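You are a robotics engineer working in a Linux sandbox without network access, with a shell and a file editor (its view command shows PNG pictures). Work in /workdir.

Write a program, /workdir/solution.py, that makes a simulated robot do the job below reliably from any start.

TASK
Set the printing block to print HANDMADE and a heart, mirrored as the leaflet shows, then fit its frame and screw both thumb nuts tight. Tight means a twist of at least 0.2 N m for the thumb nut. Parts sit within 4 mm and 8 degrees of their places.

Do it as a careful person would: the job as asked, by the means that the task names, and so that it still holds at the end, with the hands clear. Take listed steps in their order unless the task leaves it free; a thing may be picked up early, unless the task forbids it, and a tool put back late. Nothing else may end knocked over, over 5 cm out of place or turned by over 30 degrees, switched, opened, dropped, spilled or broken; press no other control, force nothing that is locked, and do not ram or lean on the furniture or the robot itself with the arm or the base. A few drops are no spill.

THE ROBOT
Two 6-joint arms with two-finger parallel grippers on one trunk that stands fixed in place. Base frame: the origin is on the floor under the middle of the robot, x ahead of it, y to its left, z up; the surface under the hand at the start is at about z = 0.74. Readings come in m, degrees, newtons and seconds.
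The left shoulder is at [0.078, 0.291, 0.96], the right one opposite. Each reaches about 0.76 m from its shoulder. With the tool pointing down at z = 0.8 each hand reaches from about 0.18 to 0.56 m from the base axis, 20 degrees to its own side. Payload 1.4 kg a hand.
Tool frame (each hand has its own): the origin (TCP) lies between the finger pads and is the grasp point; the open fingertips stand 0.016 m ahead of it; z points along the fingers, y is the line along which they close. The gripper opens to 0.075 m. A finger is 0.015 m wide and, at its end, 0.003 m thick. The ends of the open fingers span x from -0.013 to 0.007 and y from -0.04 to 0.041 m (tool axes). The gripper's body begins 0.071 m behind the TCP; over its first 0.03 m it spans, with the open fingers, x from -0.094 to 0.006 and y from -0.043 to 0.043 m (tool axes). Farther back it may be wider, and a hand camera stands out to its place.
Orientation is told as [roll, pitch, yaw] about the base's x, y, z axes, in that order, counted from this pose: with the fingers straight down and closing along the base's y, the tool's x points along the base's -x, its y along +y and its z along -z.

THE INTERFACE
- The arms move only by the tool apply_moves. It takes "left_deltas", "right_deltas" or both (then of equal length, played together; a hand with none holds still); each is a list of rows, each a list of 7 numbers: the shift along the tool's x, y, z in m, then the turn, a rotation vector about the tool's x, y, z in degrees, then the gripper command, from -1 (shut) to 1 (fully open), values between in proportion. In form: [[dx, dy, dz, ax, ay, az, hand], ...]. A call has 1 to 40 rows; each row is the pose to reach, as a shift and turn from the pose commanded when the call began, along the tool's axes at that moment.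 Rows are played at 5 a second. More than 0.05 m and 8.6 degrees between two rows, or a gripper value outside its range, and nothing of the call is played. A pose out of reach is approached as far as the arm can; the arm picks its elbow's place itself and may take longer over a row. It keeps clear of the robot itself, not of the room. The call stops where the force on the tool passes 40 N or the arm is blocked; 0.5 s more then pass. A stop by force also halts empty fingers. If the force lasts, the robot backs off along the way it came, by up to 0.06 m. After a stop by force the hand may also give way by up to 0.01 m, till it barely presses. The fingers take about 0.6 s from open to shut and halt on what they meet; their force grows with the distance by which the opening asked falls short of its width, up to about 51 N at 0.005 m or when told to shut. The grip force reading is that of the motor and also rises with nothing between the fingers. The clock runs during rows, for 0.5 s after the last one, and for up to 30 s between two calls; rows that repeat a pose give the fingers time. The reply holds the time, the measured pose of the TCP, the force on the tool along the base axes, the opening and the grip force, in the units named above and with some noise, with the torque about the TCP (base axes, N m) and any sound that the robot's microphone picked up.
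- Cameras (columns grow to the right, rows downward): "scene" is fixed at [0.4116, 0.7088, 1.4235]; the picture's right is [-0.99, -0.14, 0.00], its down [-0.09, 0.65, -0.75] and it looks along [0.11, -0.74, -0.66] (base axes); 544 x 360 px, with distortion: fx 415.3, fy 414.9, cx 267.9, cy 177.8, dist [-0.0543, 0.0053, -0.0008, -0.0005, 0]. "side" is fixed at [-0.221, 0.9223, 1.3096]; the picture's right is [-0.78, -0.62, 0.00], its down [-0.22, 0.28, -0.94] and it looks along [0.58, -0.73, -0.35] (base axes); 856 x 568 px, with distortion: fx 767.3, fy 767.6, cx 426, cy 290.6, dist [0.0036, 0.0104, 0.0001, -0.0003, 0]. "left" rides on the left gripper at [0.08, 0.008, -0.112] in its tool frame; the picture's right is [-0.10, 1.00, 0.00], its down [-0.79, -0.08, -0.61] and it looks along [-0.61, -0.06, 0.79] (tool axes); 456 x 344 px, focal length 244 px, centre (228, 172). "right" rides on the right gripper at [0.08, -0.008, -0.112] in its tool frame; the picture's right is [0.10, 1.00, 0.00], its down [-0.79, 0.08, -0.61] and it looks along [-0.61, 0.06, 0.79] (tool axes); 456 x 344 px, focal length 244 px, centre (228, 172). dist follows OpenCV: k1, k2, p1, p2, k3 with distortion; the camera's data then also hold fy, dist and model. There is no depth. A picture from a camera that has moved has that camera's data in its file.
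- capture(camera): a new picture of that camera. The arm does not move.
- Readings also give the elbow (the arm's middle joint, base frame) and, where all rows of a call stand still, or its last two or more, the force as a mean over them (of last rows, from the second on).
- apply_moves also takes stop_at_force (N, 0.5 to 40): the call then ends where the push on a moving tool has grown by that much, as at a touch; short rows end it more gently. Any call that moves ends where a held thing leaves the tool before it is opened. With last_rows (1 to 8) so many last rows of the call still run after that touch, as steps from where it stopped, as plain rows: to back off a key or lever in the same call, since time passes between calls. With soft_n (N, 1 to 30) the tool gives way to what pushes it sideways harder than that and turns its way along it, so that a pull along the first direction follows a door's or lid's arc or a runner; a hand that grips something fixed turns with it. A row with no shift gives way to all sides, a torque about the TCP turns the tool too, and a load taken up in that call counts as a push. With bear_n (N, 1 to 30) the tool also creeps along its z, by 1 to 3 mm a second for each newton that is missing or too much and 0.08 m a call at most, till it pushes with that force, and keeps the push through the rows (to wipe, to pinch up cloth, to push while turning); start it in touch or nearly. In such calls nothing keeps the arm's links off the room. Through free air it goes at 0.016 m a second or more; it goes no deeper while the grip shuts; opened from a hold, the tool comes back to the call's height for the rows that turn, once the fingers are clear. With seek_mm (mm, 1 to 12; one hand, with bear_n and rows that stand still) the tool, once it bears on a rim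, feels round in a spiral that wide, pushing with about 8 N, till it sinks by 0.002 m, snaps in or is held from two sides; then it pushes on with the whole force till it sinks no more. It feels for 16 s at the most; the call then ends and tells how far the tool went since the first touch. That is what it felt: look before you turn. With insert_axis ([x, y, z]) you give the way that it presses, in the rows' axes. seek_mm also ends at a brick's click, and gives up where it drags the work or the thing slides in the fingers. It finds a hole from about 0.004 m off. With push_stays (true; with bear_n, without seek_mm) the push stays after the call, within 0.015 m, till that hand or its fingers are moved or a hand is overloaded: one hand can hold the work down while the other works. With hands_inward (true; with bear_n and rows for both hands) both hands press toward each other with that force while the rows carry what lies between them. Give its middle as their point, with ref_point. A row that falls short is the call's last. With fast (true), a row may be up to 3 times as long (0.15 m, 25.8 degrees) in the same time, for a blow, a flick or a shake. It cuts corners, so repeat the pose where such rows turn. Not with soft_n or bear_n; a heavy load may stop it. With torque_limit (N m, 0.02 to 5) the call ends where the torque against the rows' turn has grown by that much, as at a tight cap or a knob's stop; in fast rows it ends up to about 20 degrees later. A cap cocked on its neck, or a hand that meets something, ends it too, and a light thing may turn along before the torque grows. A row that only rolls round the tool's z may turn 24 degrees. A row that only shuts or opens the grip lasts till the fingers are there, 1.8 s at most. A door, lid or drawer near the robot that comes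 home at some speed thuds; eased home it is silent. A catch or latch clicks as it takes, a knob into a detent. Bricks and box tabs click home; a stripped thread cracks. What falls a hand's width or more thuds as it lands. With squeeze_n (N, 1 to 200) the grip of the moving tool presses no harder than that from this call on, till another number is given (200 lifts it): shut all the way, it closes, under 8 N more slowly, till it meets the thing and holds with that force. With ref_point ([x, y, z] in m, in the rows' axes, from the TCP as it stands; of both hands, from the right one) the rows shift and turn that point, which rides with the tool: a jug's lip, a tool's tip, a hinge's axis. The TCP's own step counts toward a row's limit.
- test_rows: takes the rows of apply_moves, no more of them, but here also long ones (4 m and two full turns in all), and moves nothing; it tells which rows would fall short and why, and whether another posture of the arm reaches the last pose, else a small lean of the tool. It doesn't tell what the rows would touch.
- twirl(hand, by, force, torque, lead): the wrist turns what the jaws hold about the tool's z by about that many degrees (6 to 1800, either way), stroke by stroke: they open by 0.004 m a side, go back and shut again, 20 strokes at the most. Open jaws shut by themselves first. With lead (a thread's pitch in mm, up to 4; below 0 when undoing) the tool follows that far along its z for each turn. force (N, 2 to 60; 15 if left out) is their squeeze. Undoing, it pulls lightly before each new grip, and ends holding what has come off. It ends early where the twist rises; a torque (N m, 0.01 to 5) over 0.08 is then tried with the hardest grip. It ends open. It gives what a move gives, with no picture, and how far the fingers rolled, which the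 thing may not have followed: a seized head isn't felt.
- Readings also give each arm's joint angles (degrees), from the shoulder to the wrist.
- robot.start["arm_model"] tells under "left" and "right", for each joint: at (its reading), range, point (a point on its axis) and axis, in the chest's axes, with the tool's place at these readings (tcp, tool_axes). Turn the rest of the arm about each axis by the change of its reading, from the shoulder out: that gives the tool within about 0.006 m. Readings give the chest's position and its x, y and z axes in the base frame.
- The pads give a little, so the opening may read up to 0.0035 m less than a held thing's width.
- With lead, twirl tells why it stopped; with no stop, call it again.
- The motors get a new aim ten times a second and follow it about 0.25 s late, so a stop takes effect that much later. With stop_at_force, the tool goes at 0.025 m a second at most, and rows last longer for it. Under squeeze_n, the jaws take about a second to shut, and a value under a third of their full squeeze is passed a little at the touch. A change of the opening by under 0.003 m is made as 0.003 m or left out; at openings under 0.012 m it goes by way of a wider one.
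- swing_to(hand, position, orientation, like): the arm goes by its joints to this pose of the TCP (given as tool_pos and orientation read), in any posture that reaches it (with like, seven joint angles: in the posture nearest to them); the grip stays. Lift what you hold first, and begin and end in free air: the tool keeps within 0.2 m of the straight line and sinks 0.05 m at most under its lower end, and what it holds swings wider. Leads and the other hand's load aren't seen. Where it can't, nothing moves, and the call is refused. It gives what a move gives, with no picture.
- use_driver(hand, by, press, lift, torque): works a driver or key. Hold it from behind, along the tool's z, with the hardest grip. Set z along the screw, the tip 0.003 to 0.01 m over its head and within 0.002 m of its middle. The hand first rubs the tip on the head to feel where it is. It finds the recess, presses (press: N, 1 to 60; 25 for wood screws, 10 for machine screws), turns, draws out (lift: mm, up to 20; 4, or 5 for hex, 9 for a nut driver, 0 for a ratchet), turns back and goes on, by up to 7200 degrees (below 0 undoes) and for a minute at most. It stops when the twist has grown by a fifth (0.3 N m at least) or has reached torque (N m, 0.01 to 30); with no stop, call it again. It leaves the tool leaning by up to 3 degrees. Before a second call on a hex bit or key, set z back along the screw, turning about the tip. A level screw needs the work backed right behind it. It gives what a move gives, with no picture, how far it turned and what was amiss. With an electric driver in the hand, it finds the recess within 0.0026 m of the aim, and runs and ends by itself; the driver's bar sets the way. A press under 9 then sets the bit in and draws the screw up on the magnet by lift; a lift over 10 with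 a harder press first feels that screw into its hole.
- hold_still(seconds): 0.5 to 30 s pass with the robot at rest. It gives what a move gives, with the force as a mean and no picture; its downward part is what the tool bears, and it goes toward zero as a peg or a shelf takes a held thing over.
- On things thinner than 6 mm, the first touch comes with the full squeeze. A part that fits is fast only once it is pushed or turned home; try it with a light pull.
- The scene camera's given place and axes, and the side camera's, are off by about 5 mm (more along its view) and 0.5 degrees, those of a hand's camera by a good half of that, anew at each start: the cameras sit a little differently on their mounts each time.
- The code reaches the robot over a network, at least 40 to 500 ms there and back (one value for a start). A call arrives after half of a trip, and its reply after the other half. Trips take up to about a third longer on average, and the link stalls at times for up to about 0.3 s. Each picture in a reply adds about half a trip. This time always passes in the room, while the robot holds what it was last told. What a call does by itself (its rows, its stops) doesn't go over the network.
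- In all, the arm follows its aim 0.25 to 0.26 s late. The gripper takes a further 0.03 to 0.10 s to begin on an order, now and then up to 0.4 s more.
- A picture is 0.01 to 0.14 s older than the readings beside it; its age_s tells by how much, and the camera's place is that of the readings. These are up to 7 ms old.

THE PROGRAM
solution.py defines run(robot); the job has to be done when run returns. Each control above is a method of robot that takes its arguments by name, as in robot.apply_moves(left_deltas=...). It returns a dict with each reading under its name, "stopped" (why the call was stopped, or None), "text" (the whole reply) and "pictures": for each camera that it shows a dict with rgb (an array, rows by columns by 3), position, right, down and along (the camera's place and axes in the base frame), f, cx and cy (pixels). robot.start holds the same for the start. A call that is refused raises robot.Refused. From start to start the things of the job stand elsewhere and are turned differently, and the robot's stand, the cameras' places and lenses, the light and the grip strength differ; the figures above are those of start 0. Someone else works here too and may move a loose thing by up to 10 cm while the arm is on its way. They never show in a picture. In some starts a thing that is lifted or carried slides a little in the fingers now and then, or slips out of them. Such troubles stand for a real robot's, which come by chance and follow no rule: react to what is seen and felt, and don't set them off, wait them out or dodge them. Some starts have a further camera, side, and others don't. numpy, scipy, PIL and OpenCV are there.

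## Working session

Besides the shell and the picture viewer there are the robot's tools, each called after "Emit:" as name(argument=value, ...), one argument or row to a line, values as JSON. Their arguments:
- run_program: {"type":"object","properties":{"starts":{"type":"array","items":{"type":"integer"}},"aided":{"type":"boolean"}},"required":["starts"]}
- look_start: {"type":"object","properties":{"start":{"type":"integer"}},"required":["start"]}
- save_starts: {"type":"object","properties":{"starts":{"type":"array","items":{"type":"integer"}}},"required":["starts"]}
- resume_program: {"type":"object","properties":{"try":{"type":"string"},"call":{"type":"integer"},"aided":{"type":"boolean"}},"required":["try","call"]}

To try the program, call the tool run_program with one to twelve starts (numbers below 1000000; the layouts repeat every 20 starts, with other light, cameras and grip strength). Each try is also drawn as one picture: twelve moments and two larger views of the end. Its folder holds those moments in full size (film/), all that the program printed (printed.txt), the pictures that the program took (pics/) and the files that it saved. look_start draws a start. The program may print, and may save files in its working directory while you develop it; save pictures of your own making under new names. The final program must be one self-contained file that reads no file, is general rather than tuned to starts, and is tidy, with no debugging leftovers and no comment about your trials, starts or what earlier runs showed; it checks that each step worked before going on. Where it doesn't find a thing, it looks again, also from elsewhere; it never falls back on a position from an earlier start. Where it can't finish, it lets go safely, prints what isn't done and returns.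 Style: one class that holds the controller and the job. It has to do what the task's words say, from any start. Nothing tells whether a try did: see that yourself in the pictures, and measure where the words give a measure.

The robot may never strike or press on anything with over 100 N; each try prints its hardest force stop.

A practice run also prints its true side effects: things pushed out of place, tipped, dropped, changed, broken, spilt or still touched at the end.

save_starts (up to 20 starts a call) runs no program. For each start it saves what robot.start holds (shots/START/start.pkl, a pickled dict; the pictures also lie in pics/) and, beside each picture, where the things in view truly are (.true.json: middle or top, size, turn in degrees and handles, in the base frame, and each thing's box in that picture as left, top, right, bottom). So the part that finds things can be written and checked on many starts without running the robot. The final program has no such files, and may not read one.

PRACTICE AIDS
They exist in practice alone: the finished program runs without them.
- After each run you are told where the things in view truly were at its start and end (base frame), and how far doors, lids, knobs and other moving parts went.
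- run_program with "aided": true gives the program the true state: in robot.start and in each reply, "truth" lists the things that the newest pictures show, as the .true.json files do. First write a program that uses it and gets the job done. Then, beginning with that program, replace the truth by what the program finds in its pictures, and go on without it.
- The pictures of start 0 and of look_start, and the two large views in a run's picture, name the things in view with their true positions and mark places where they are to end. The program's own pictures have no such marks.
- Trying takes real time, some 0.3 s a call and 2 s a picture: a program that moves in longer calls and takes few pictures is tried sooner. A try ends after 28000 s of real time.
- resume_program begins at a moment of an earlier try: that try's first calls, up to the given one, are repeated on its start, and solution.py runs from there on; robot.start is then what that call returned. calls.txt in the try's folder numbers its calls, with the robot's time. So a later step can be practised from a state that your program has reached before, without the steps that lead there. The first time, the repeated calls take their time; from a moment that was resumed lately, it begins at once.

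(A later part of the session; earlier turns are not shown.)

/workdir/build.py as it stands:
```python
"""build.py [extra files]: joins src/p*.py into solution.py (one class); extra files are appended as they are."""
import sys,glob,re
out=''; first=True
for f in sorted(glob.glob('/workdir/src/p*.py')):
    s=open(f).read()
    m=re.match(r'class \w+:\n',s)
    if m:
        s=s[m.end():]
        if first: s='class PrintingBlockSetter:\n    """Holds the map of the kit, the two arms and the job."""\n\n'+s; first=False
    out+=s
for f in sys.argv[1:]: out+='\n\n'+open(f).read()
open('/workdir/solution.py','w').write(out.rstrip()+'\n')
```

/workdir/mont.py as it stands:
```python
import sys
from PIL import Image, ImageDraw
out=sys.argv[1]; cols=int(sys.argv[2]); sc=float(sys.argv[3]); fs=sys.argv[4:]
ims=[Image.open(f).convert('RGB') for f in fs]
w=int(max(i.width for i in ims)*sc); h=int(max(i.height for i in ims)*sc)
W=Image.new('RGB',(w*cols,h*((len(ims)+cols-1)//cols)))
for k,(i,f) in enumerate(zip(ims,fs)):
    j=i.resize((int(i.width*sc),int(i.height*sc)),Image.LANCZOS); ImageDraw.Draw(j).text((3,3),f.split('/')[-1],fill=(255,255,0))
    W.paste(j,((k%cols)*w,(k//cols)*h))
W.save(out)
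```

```bash
cd /workdir && python3 mont.py tmp/final65.png 4 1.0 $(for s in 612 613 614 615 616 617 618 619 620 621 622 623; do ls runs/065_start$s/pics/*.png | sort -V | tail -1; done) && ls runs/065_start613 && head -c 600 runs/065_start613/calls.txt
```

```text
calls.txt
film
film.png
pics
printed.txt
solution.py
1 2.9 s apply_moves
2 5.6 s apply_moves
3 5.6 s capture
4 10.2 s apply_moves
5 10.2 s capture
6 12.4 s apply_moves
7 12.5 s capture
8 17.7 s apply_moves
9 22.3 s apply_moves
10 22.4 s capture
11 25.8 s apply_moves
12 25.9 s capture
13 28.1 s apply_moves
14 28.1 s capture
15 34.7 s apply_moves
16 34.7 s capture
17 36.8 s apply_moves
18 38.4 s apply_moves
19 40.2 s apply_moves
20 43.6 s apply_moves
21 43.6 s capture
22 45.3 s apply_moves
23 45.4 s capture
24 51.8 s apply_moves
25 53.8 s apply_moves
26 55.0 s apply_moves
27 56.8 s apply_moves
28 56.8 s capture
29 63.0 s apply_moves
30 68.8 s appl
```

View /workdir/tmp/final65.png

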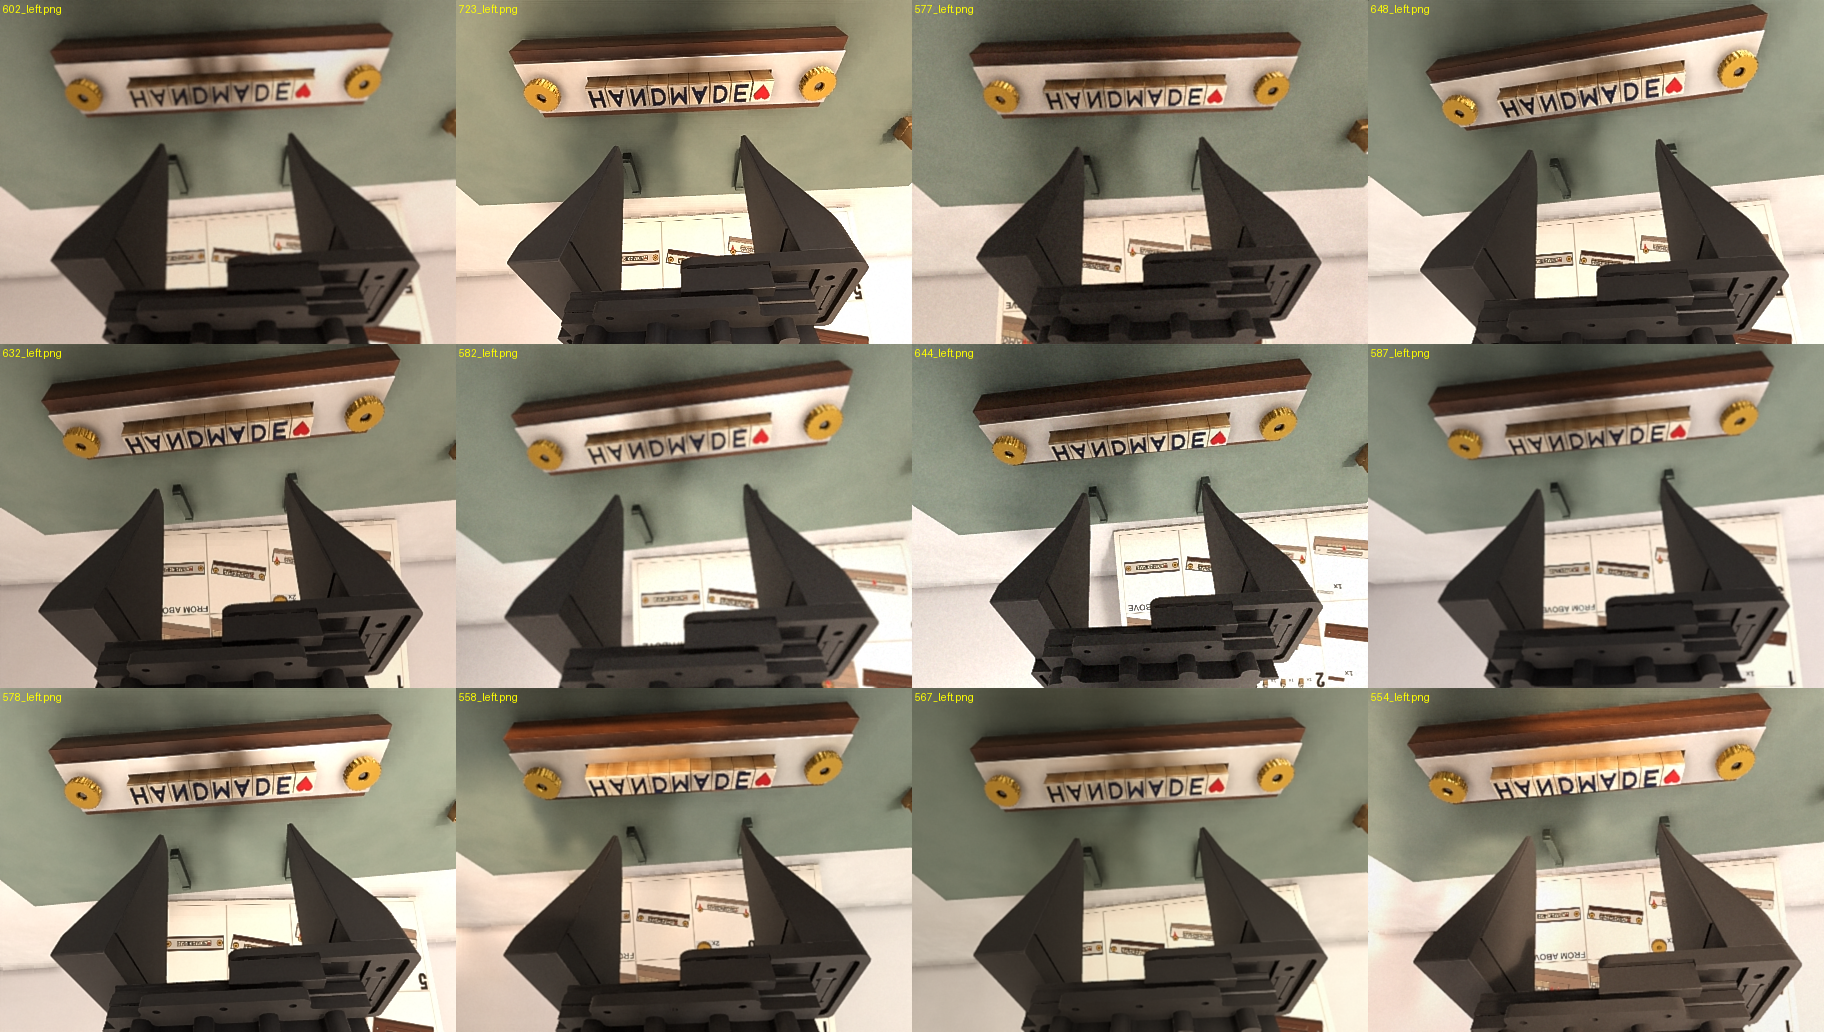

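```bash
cd /workdir && python3 - <<'EOF'
import glob,re
for run in ('048','056','059','065'):
    out=[]
    for d in sorted(glob.glob(f'runs/{run}_start*')):
        fs=sorted(glob.glob(d+'/pics/*.png'),key=lambda f:int(re.search(r'/(\d+)_',f.split('pics')[1]).group(1)))
        L=[(int(re.search(r'/(\d+)_',f.split('pics')[1]).group(1)),f.split('_')[-1][:-4]) for f in fs]
        n=sum(1 for a,b in zip(L,L[1:]) if b[0]==a[0]+1 and {a[1],b[1]}=={'left','right'})
        out.append(n)
    print(run,out)
EOF
ls runs/065_start613/pics | sort -V | sed -n '60,130p' | grep png | tr '\n' ' '
```

```text
048 [6, 6, 7, 6, 5, 18, 5, 5, 8, 11, 6, 7]
056 [6, 5, 7, 6, 8, 6, 6, 8, 0, 6, 6, 7]
059 [5, 7, 13, 9, 8, 5, 7, 8, 6, 7, 5, 6]
065 [6, 56, 5, 5, 7, 7, 7, 5, 6, 5, 6, 6]
112_right.png 115_right.png 121_right.png 123_right.png 129_right.png 133_right.png 142_right.png 144_right.png 150_right.png 152_right.png 160_right.png 165_right.png 169_left.png 177_left.png 179_left.png 185_left.png 188_left.png 196_left.png 198_left.png 204_left.png 206_left.png 208_left.png 214_left.png 217_left.png 218_right.png 220_left.png 221_right.png 223_left.png 224_right.png 227_left.png 228_right.png 230_left.png 231_right.png 234_left.png 235_right.png 237_left.png 
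```

```bash
cd /workdir && python3 mont.py tmp/m613.png 4 1.0 $(ls runs/065_start613/pics/*_right.png | sort -V | awk -F/ '{split($NF,a,"_"); if (a[1]>=218 && a[1]<=420) print}' | awk 'NR%4==1' | head -12) && cat > xstop.py <<'EOF'
class Y(X):
    def open_steps(s):
        return [] if s.frame_pressed else super().open_steps()
def run(robot):
    np.set_printoptions(precision=2,suppress=True,linewidth=250,legacy='1.25')
    Y(robot).run()
EOF
python3 build.py xd.py xstop.py
```

```text
(no output)
```

View /workdir/tmp/m613.png

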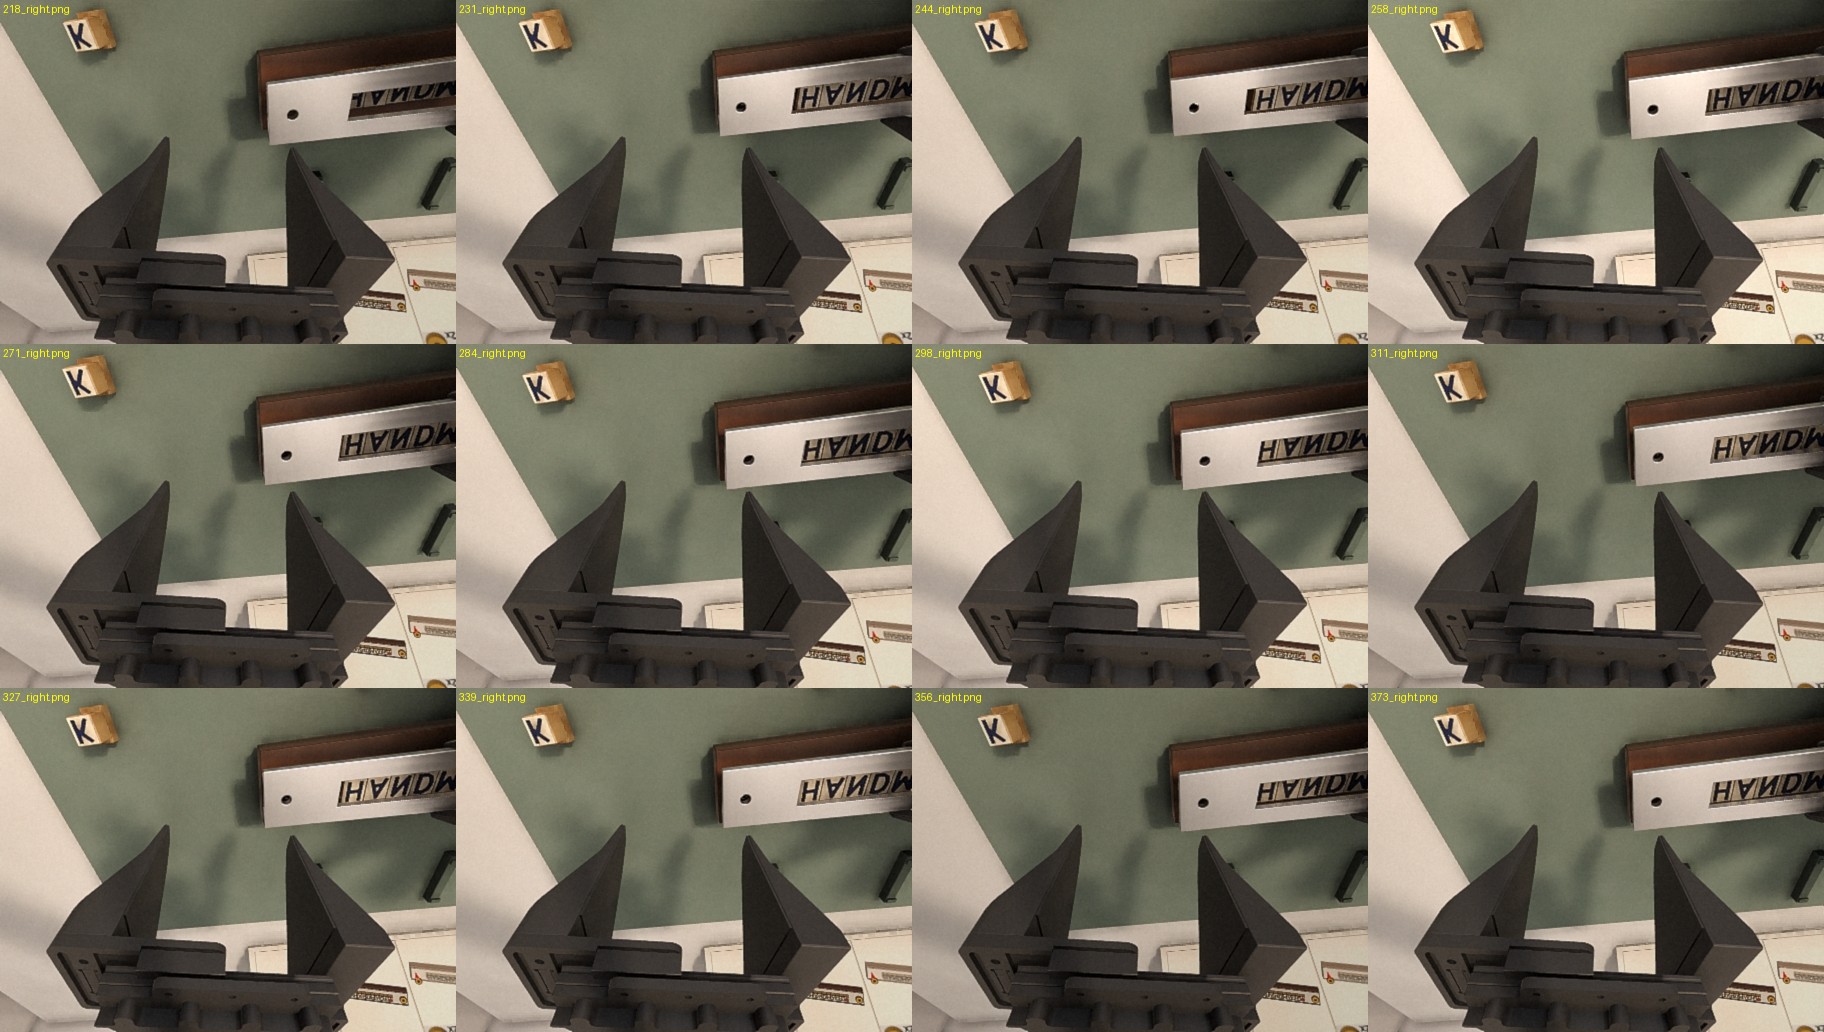

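Emit:
run_program(
  starts=[613],
  aided=true,
)

```text
start 613: the program ran to its end; ended at 566 s after 303 calls; force stops 0; side effects: none; picture: runs/066_start613/film.png
truly, at the start (base frame, m): type holder middle [0.467, 0.038, 0.768], turned -92.0 degrees; letter h block middle [0.542, -0.15, 0.766], turned -86.0 degrees; letter a block middle [0.484, 0.282, 0.766], turned -90.0 degrees; letter n block middle [0.552, 0.22, 0.766], turned -95.0 degrees; letter d block middle [0.413, 0.224, 0.766], turned -88.0 degrees; letter m block middle [0.472, -0.148, 0.766], turned -96.0 degrees; letter a block middle [0.47, -0.208, 0.766], turned -89.0 degrees; letter d block middle [0.54, -0.21, 0.766], turned 85.0 degrees; letter e block middle [0.402, -0.146, 0.766], turned 91.0 degrees; heart block middle [0.483, 0.222, 0.766], turned 88.0 degrees; locking frame middle [0.602, 0.034, 0.763], turned -92.0 degrees; thumb nut middle [0.395, 0.084, 0.754], turned -92.0 degrees; thumb nut middle [0.393, -0.004, 0.754], turned -92.0 degrees; letter t block middle [0.414, 0.284, 0.766], turned -98.0 degrees; letter l block middle [0.554, 0.28, 0.766], turned -87.0 degrees; letter k block middle [0.4, -0.206, 0.766], turned -92.0 degrees
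truly, at the end (base frame, m): type holder middle [0.467, 0.037, 0.768], turned -92.0 degrees; letter h block middle [0.465, -0.027, 0.778], turned -92.0 degrees; letter a block middle [0.466, -0.011, 0.778], turned -92.0 degrees; letter n block middle [0.466, 0.004, 0.778], turned -92.0 degrees; letter d block middle [0.467, 0.02, 0.778], turned -92.0 degrees; letter m block middle [0.467, 0.036, 0.778], turned -92.0 degrees; letter a block middle [0.468, 0.052, 0.778], turned -92.0 degrees; letter d block middle [0.468, 0.068, 0.778], turned -92.0 degrees; letter e block middle [0.469, 0.083, 0.778], turned -92.0 degrees; heart block middle [0.469, 0.099, 0.778], turned -92.0 degrees; locking frame middle [0.468, 0.037, 0.775], turned -92.0 degrees; thumb nut middle [0.395, 0.084, 0.754], turned -92.0 degrees; thumb nut middle [0.393, -0.004, 0.754], turned -92.0 degrees; letter t block middle [0.414, 0.284, 0.766], turned -98.0 degrees; letter k block middle [0.4, -0.206, 0.766], turned -92.0 degrees; letter l block middle [0.554, 0.28, 0.766], turned -87.0 degrees
An attempt to set the A in place 6 failed: the fingers would catch the next block.
The printing block is set. Twist on the nuts: 0.00 and 0.00 N m.
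```

```bash
cd /workdir && cp solution_v13_tidy.py solution.py && grep -E "WATCH|TROUBLE|DROP|PLAN frame|PRESS" runs/066_start613/trace.txt | cut -c1-170; n=$(grep WATCH runs/066_start613/trace.txt | head -1 | cut -d' ' -f1); awk -v n=$n '$1>=n-3 && $1<=n+45' runs/066_start613/trace.txt | grep -v " look " | cut -c1-170
```

```text
101 TROUBLE the fingers would catch the next block
187 PLAN frame None left psi -96 slant 41 tilt 10 cost 0.67 None 0.2s
198 WATCH [-3.1  1.5 60.8  1.   0.4  0.6] -> [-3.2  1.5 61.2  1.4  0.   0.6] 56 0.99 ('true', array([-3.96, -1.14, 63.  ]), 1, -91.0)
201 WATCH [-0.9 -0.4 47.8  0.2  0.5  0.4] -> [-1.1 -0.8 47.6  0.1  0.4  0.3] 64 0.97 ('true', array([-1.86, -4.07, 50.  ]), 1, -91.0)
205 WATCH [-0.6 -1.7 48.  -0.   0.   0.3] -> [-0.2 -1.4 48.  -0.2 -0.   0.2] 63 0.96 ('true', array([-0.86, -4.03, 51.  ]), 1, -91.0)
208 WATCH [ 1.6 -1.5 42.1 -0.  -0.3  0.1] -> [ 2.  -1.5 43.5 -0.1 -0.5  0.1] 65 0.9 ('true', array([ 1.1 , -2.96, 46.  ]), 0, -91.0)
213 WATCH [-1.1 -0.7 48.3  0.2  0.   0. ] -> [-1.7 -0.6 46.7  0.5  0.1  0.1] 63 0.91 ('true', array([-1.93, -2.07, 50.  ]), 1, -92.0)
216 WATCH [ 0.4 -2.6 43.1 -0.1 -0.5 -0.1] -> [ 0.8 -2.3 44.8  1.  -0.7  0.1] 68 0.89 ('true', array([ 0.14, -4.  , 47.  ]), 1, -92.0)
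219 WATCH [ 0.1 -1.8 48.4  0.  -0.2 -0.6] -> [-0.8 -2.2 47.6  0.3 -0.1 -0.6] 63 0.92 ('true', array([-0.86, -4.03, 50.  ]), 1, -92.0)
222 WATCH [-0.6 -1.4 48.7 -0.2 -0.  -0.6] -> [-0.1 -1.1 48.1 -0.2 -0.1 -0.6] 63 0.94 ('true', array([-0.9 , -3.03, 51.  ]), 1, -92.0)
225 WATCH [ 1.4 -2.1 43.  -0.6 -0.9 -0. ] -> [ 2.  -1.8 44.5  0.9 -0.7  0.1] 72 0.89 ('true', array([ 1.14, -3.96, 47.  ]), 1, -91.0)
230 WATCH [-0.4 -0.4 49.  -0.2  0.3  0.4] -> [-1.6 -1.5 48.  -0.   0.7  0.3] 63 0.98 ('true', array([-1.9 , -3.07, 51.  ]), 1, -91.0)
233 WATCH [ 0.1 -2.3 42.7 -0.4 -0.4 -0.4] -> [ 0.4 -2.4 44.1  1.7 -0.3 -0. ] 64 0.86 ('true', array([ 0.14, -4.  , 46.  ]), 2, -92.0)
237 WATCH [ 0.2 -2.3 48.2  0.2 -0.6 -0.6] -> [ 1.1 -0.5 46.8  0.2 -0.3 -0.5] 63 0.91 ('true', array([ 1.07, -1.96, 50.  ]), 0, -92.0)
241 WATCH [-0.1 -1.5 49.2 -0.1  0.1  0.2] -> [-1.7 -3.1 49.6  0.1  0.4  0.1] 64 0.95 ('true', array([-1.83, -5.07, 52.  ]), 1, -92.0)
244 WATCH [-0.9 -1.  47.5  0.3  0.  -0.2] -> [-1.1 -1.  47.8  0.2  0.2 -0.3] 63 0.92 ('true', array([-0.9 , -3.03, 50.  ]), 0, -92.0)
247 WATCH [-0.9  1.1 38.9 -0.  -0.5 -0. ] -> [-0.5  1.2 39.2 -0.  -0.6  0.1] 54 0.83 ('true', array([-1.  , -0.03, 41.  ]), 0, -92.0)
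251 WATCH [-0.2 -0.1 41.6 -0.2 -0.2 -0.1] -> [-0.5  0.  40.5 -0.  -0.1 -0.1] 49 0.83 ('true', array([-0.93, -2.03, 43.  ]), 0, -92.0)
254 WATCH [ 0.1 -2.7 36.9 -1.2  0.  -0.5] -> [ 2.1 -1.7 38.6 -0.4  0.3 -0.5] 62 0.87 ('true', array([ 1.1 , -2.96, 42.  ]), 1, -92.0)
258 WATCH [-0.  -1.1 42.1 -0.5  0.3  0. ] -> [-1.1 -0.5 41.9  0.5  0.5  0.4] 51 0.86 ('true', array([-0.93, -2.03, 44.  ]), 1, -91.0)
262 WATCH [-0.3 -0.  40.3  0.5 -0.1  0.1] -> [-0.5 -0.8 40.1  0.1 -0.1  0. ] 52 0.84 ('true', array([ 0.07, -2.  , 42.  ]), 0, -92.0)
265 WATCH [ 1.2 -1.  38.1 -0.6 -0.3 -0.3] -> [ 1.4 -1.3 39.5  0.1 -0.2 -0.3] 63 0.75 ('true', array([ 1.1 , -2.96, 42.  ]), 0, -92.0)
268 WATCH [-0.1 -0.1 41.5 -0.  -0.  -0.1] -> [-0.8 -0.6 40.1  0.2  0.2 -0.1] 54 0.86 ('true', array([-0.93, -2.03, 42.  ]), 0, -92.0)
271 WATCH [-0.2 -2.2 38.2 -1.1 -0.5 -0.5] -> [ 1.2 -1.5 38.2 -0.9 -0.5 -0.5] 53 0.81 ('true', array([ 1.1 , -2.96, 42.  ]), 0, -92.0)
275 WATCH [ 0.7 -0.4 42.4 -0.3 -0.2 -0.3] -> [-1.  -1.4 41.4  0.3 -0.  -0.4] 51 0.83 ('true', array([-0.9 , -3.03, 44.  ]), 1, -92.0)
278 WATCH [-0.3 -0.  40.5  0.3  0.3  0.1] -> [ 0.   0.1 40.5  0.3  0.3  0.3] 55 0.84 ('true', array([ 0.07, -2.  , 44.  ]), 1, -91.0)
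281 WATCH [-0.6 -1.4 37.3 -1.  -0.7 -0.1] -> [ 0.6 -0.2 38.9  0.  -0.7  0.3] 54 0.81 ('true', array([ 0.07, -2.  , 42.  ]), 0, -91.0)
284 WATCH [-0.1  0.4 41.8  0.  -0.1  0.3] -> [-1.   0.4 40.7  0.4  0.   0.4] 51 0.85 ('true', array([-0.93, -2.03, 43.  ]), 1, -91.0)
287 WATCH [-0.2  1.2 41.7  0.4 -0.1  0.3] -> [-0.8  0.6 41.6  0.6 -0.   0.3] 49 0.84 ('true', array([-0.97, -1.03, 44.  ]), 1, -91.0)
290 WATCH [-1.3  0.4 34.2 -0.8  0.  -0.5] -> [ 0.3  1.4 34.8 -1.2 -0.  -0.4] 55 0.84 ('true', array([ 0., -0., 38.]), 1, -92.0)
297 PRESS left -0.6 ('true', array([ 0., -0., 27.]), 0, -92.0)
302 PRESS right -0.0 ('true', array([ 1.  ,  0.03, 27.  ]), 0, -92.0)
195   move l 23 t431 miss [-2.8  2.7 -2.9  1.   0.4  0.6] open 43.4 F [-2.  2.  1.] Tz -0.06  
196   move r 20 t436 miss [-2.4  2.2 -0.5  0.3  0.8  0. ] open 74.5 F [2. 1. 2.] Tz 0.09  
198 WATCH [-3.1  1.5 60.8  1.   0.4  0.6] -> [-3.2  1.5 61.2  1.4  0.   0.6] 56 0.99 ('true', array([-3.96, -1.14, 63.  ]), 1, -91.0)
199   move l 3 t438 miss [-0.6  0.9 -0.6  0.2  0.4  0.4] open 43.4 F [-4.  2.  1.] Tz 0.06  
201 WATCH [-0.9 -0.4 47.8  0.2  0.5  0.4] -> [-1.1 -0.8 47.6  0.1  0.4  0.3] 64 0.97 ('true', array([-1.86, -4.07, 50.  ]), 1, -91.0)
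202   move l 3 t440 miss [-1.   0.2 -2.1  0.2  0.4  0.3] open 43.4 F [-4.  2.  1.] Tz -0.01  
203   move l 3 t442 miss [-0.3 -0.5 -0.4 -0.   0.   0.3] open 43.4 F [-0.  0.  1.] Tz 0.03  
205 WATCH [-0.6 -1.7 48.  -0.   0.   0.3] -> [-0.2 -1.4 48.  -0.2 -0.   0.2] 63 0.96 ('true', array([-0.86, -4.03, 51.  ]), 1, -91.0)
206   move l 6 t444 miss [ 1.9 -0.3  3.2 -0.  -0.3  0.1] open 43.4 F [-0.  2.  9.] Tz 0.04  
208 WATCH [ 1.6 -1.5 42.1 -0.  -0.3  0.1] -> [ 2.  -1.5 43.5 -0.1 -0.5  0.1] 65 0.9 ('true', array([ 1.1 , -2.96, 46.  ]), 0, -91.0)
209   move l 4 t446 miss [ 1.4  0.1  1.   0.1 -0.4  0.1] open 43.4 F [-0.  1.  1.] Tz -0.04  
210   move l 3 t447 miss [ 1.   1.1 -0.4  0.1 -0.1  0.2] open 43.4 F [-3.  2.  0.] Tz -0.01  
211   move l 3 t448 miss [-0.8  0.6 -0.1  0.2  0.   0. ] open 43.4 F [ 2. -0.  0.] Tz 0.01  
213 WATCH [-1.1 -0.7 48.3  0.2  0.   0. ] -> [-1.7 -0.6 46.7  0.5  0.1  0.1] 63 0.91 ('true', array([-1.93, -2.07, 50.  ]), 1, -92.0)
214   move l 5 t451 miss [ 1.7 -1.5  4.1 -0.1 -0.5 -0.1] open 43.4 F [-2.  1.  8.] Tz 0.18  
216 WATCH [ 0.4 -2.6 43.1 -0.1 -0.5 -0.1] -> [ 0.8 -2.3 44.8  1.  -0.7  0.1] 68 0.89 ('true', array([ 0.14, -4.  , 47.  ]), 1, -92.0)
217   move l 4 t453 miss [ 0.5 -0.5 -0.   0.  -0.2 -0.6] open 43.4 F [-0.  0.  1.] Tz 0.07  
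219 WATCH [ 0.1 -1.8 48.4  0.  -0.2 -0.6] -> [-0.8 -2.2 47.6  0.3 -0.1 -0.6] 63 0.92 ('true', array([-0.86, -4.03, 50.  ]), 1, -92.0)
220   move l 3 t455 miss [-0.2 -0.   0.2 -0.2 -0.1 -0.6] open 43.4 F [-2.  1.  1.] Tz -0.01  
222 WATCH [-0.6 -1.4 48.7 -0.2 -0.  -0.6] -> [-0.1 -1.1 48.1 -0.2 -0.1 -0.6] 63 0.94 ('true', array([-0.9 , -3.03, 51.  ]), 1, -92.0)
223   move l 6 t458 miss [ 3.3 -1.5  4.  -0.7 -0.9 -0. ] open 43.4 F [-0.  2.  9.] Tz -0.02  
225 WATCH [ 1.4 -2.1 43.  -0.6 -0.9 -0. ] -> [ 2.  -1.8 44.5  0.9 -0.7  0.1] 72 0.89 ('true', array([ 1.14, -3.96, 47.  ]), 1, -91.0)
226   move l 4 t460 miss [-0.6  0.9 -1.2 -0.1  0.4  0.4] open 43.4 F [-1.  0.  2.] Tz 0.05  
227   move l 3 t461 miss [-1.3 -0.9  0.2 -0.2  0.3  0.1] open 43.4 F [ 0. -0.  2.] Tz 0.05  
228   move l 3 t463 miss [ 0.   0.9  0.6 -0.2  0.3  0.4] open 43.4 F [ 1. -0. -1.] Tz 0.01  
230 WATCH [-0.4 -0.4 49.  -0.2  0.3  0.4] -> [-1.6 -1.5 48.  -0.   0.7  0.3] 63 0.98 ('true', array([-1.9 , -3.07, 51.  ]), 1, -91.0)
231   move l 6 t465 miss [ 2.3 -1.9  3.8 -0.4 -0.4 -0.4] open 43.4 F [-1. -0.  7.] Tz 0.19  
233 WATCH [ 0.1 -2.3 42.7 -0.4 -0.4 -0.4] -> [ 0.4 -2.4 44.1  1.7 -0.3 -0. ] 64 0.86 ('true', array([ 0.14, -4.  , 46.  ]), 2, -92.0)
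234   move l 4 t467 miss [ 0.9  1.   0.1  0.4 -0.2 -0.3] open 43.4 F [-3.  0.  0.] Tz 0.03  
235   move l 3 t468 miss [ 0.5 -1.  -0.2  0.2 -0.7 -0.6] open 43.4 F [ 0. -0.  1.] Tz 0.0  
237 WATCH [ 0.2 -2.3 48.2  0.2 -0.6 -0.6] -> [ 1.1 -0.5 46.8  0.2 -0.3 -0.5] 63 0.91 ('true', array([ 1.07, -1.96, 50.  ]), 0, -92.0)
238   move l 3 t470 miss [-0.3 -0.8 -0.9 -0.1  0.2  0.2] open 43.4 F [2. 1. 1.] Tz -0.05  
239   move l 3 t472 miss [ 0.2 -0.3  0.8 -0.1  0.1  0.2] open 43.4 F [0. 0. 1.] Tz -0.09  
241 WATCH [-0.1 -1.5 49.2 -0.1  0.1  0.2] -> [-1.7 -3.1 49.6  0.1  0.4  0.1] 64 0.95 ('true', array([-1.83, -5.07, 52.  ]), 1, -92.0)
242   move l 3 t474 miss [-0.5  0.3 -0.9  0.3 -0.  -0.2] open 43.4 F [-6.  2.  1.] Tz 0.07  
```

```bash
cd /workdir && cmp solution.py runs/065_start613/solution.py && echo same && grep -nEi "trial|debug|todo|start [0-9]|earlier run|tuned|seed" solution.py; grep -cE "^class " solution.py; grep -nE "^class |^def run|^import|^from" solution.py; sed -n 1,22p solution.py; python3 mont.py tmp/f65.png 1 0.8 runs/065_start618/film.png; python3 mont.py tmp/f65b.png 1 0.8 runs/065_start615/film.png
```

```text
same
635:        trial = self.make_body(kind, poses[0], shape=self.sought_shape(kind))
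636:        middle = apply(self.in_camera(view, trial), trial.shape.middle)
637:        radius = view.f * trial.shape.radius * np.linalg.norm(middle) / middle[2] ** 2
643:        materials = {part.material for part in trial.shape.parts}
649:        hidden = known & (depth < middle[2]) & (heights > apply(trial.pose, trial.shape.corners)[:, 2].min() + 3 * MM)
655:        for trial.pose in poses:
656:            index, _, material, _ = self.cast(view, [trial], window[slide:-slide, slide:-slide])
663:                best = (peak, trial.pose, (np.array(spot) - slide) * step, inside.sum())
665:        height = apply(pose, trial.shape.middle)[2]
1079:                for trial in [state + size * way for size in sizes]:
1080:                    if (value := merit(trial) - scale * trial @ trial) > best:
1081:                        best, state = value, trial
3
4:from what is seen, and the arms' own errors are learned on the way. Poses are 4x4 matrices.
7:from collections import Counter
8:from functools import lru_cache, partial
9:from itertools import combinations, product
11:import cv2
12:import numpy as np
13:from scipy.linalg import block_diag
14:from scipy.ndimage import gaussian_filter1d
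15:from scipy.spatial import ConvexHull
16:from scipy.spatial.transform import Rotation
127:class Trouble(Exception):
131:class Record:
338:class PrintingBlockSetter:
1967:def run(robot):
"""Sets the printing block: nine type blocks, the locking frame and two thumb nuts.

An edge model of the kit is fitted to every picture, so each grip and each insertion is aimed
from what is seen, and the arms' own errors are learned on the way. Poses are 4x4 matrices.
The world frame is the base frame raised to the top of the project board.
"""
from collections import Counter
from functools import lru_cache, partial
from itertools import combinations, product

import cv2
import numpy as np
from scipy.linalg import block_diag
from scipy.ndimage import gaussian_filter1d
from scipy.spatial import ConvexHull
from scipy.spatial.transform import Rotation

MM = 0.001
DEG = np.pi / 180
GAMMA = 2.2

# Materials and how they look beside the board: log brightness, log(red / green), log(green / blue).
```

View /workdir/runs/065_start618/film.png

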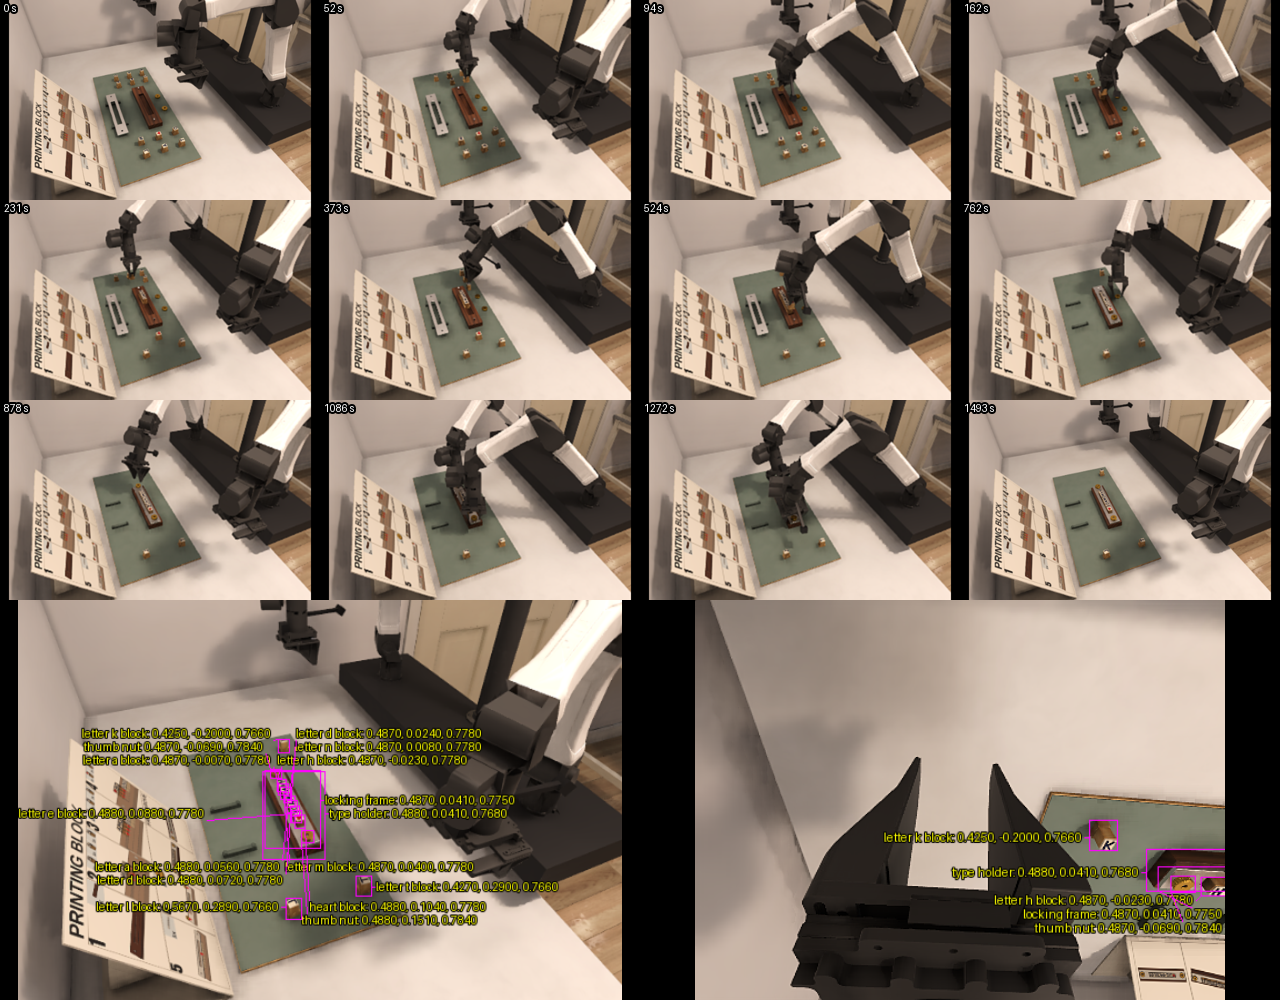

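View /workdir/runs/065_start615/film.png

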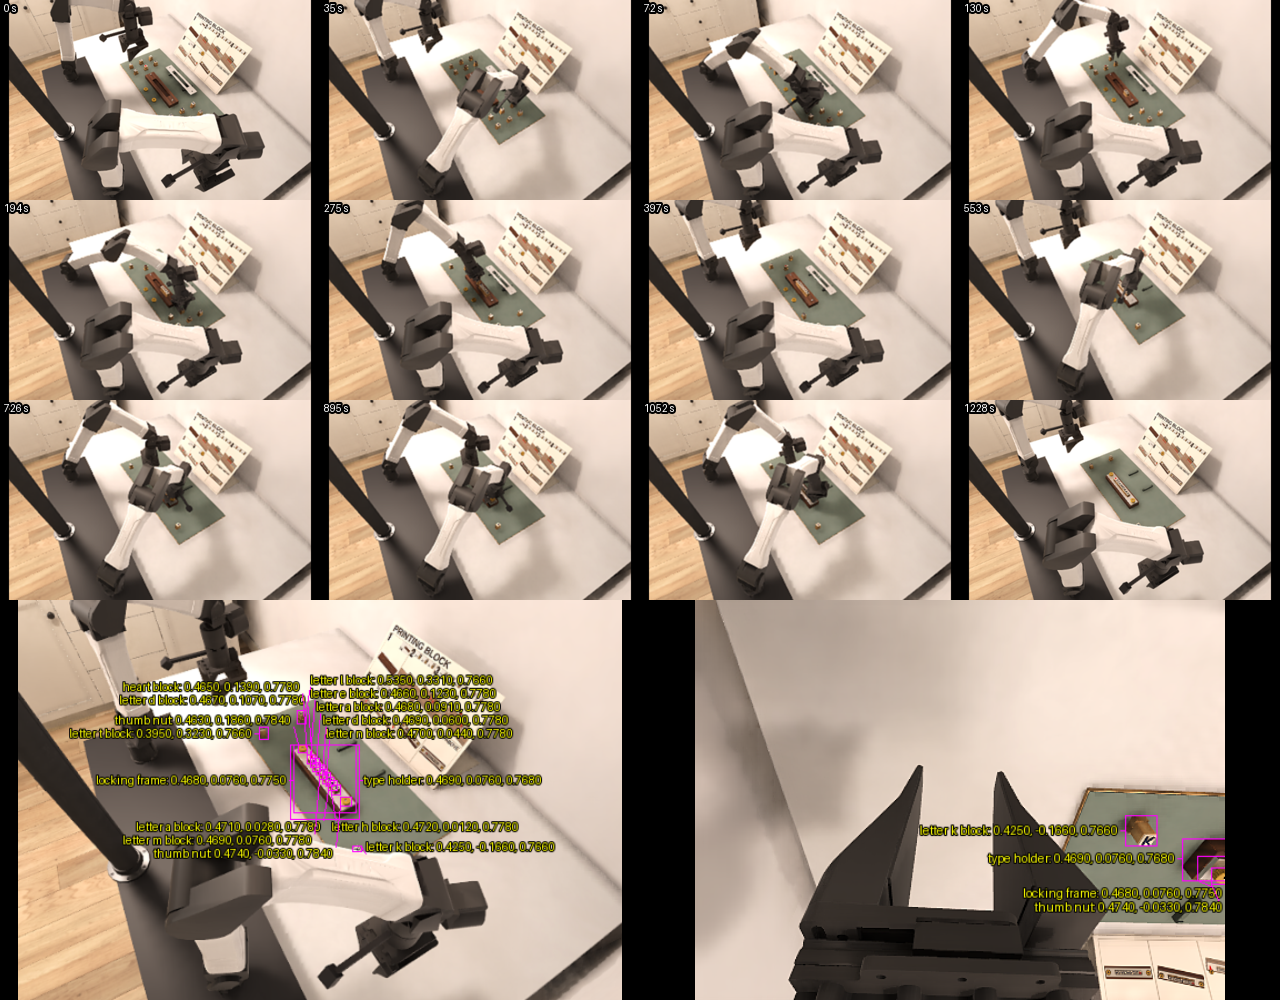

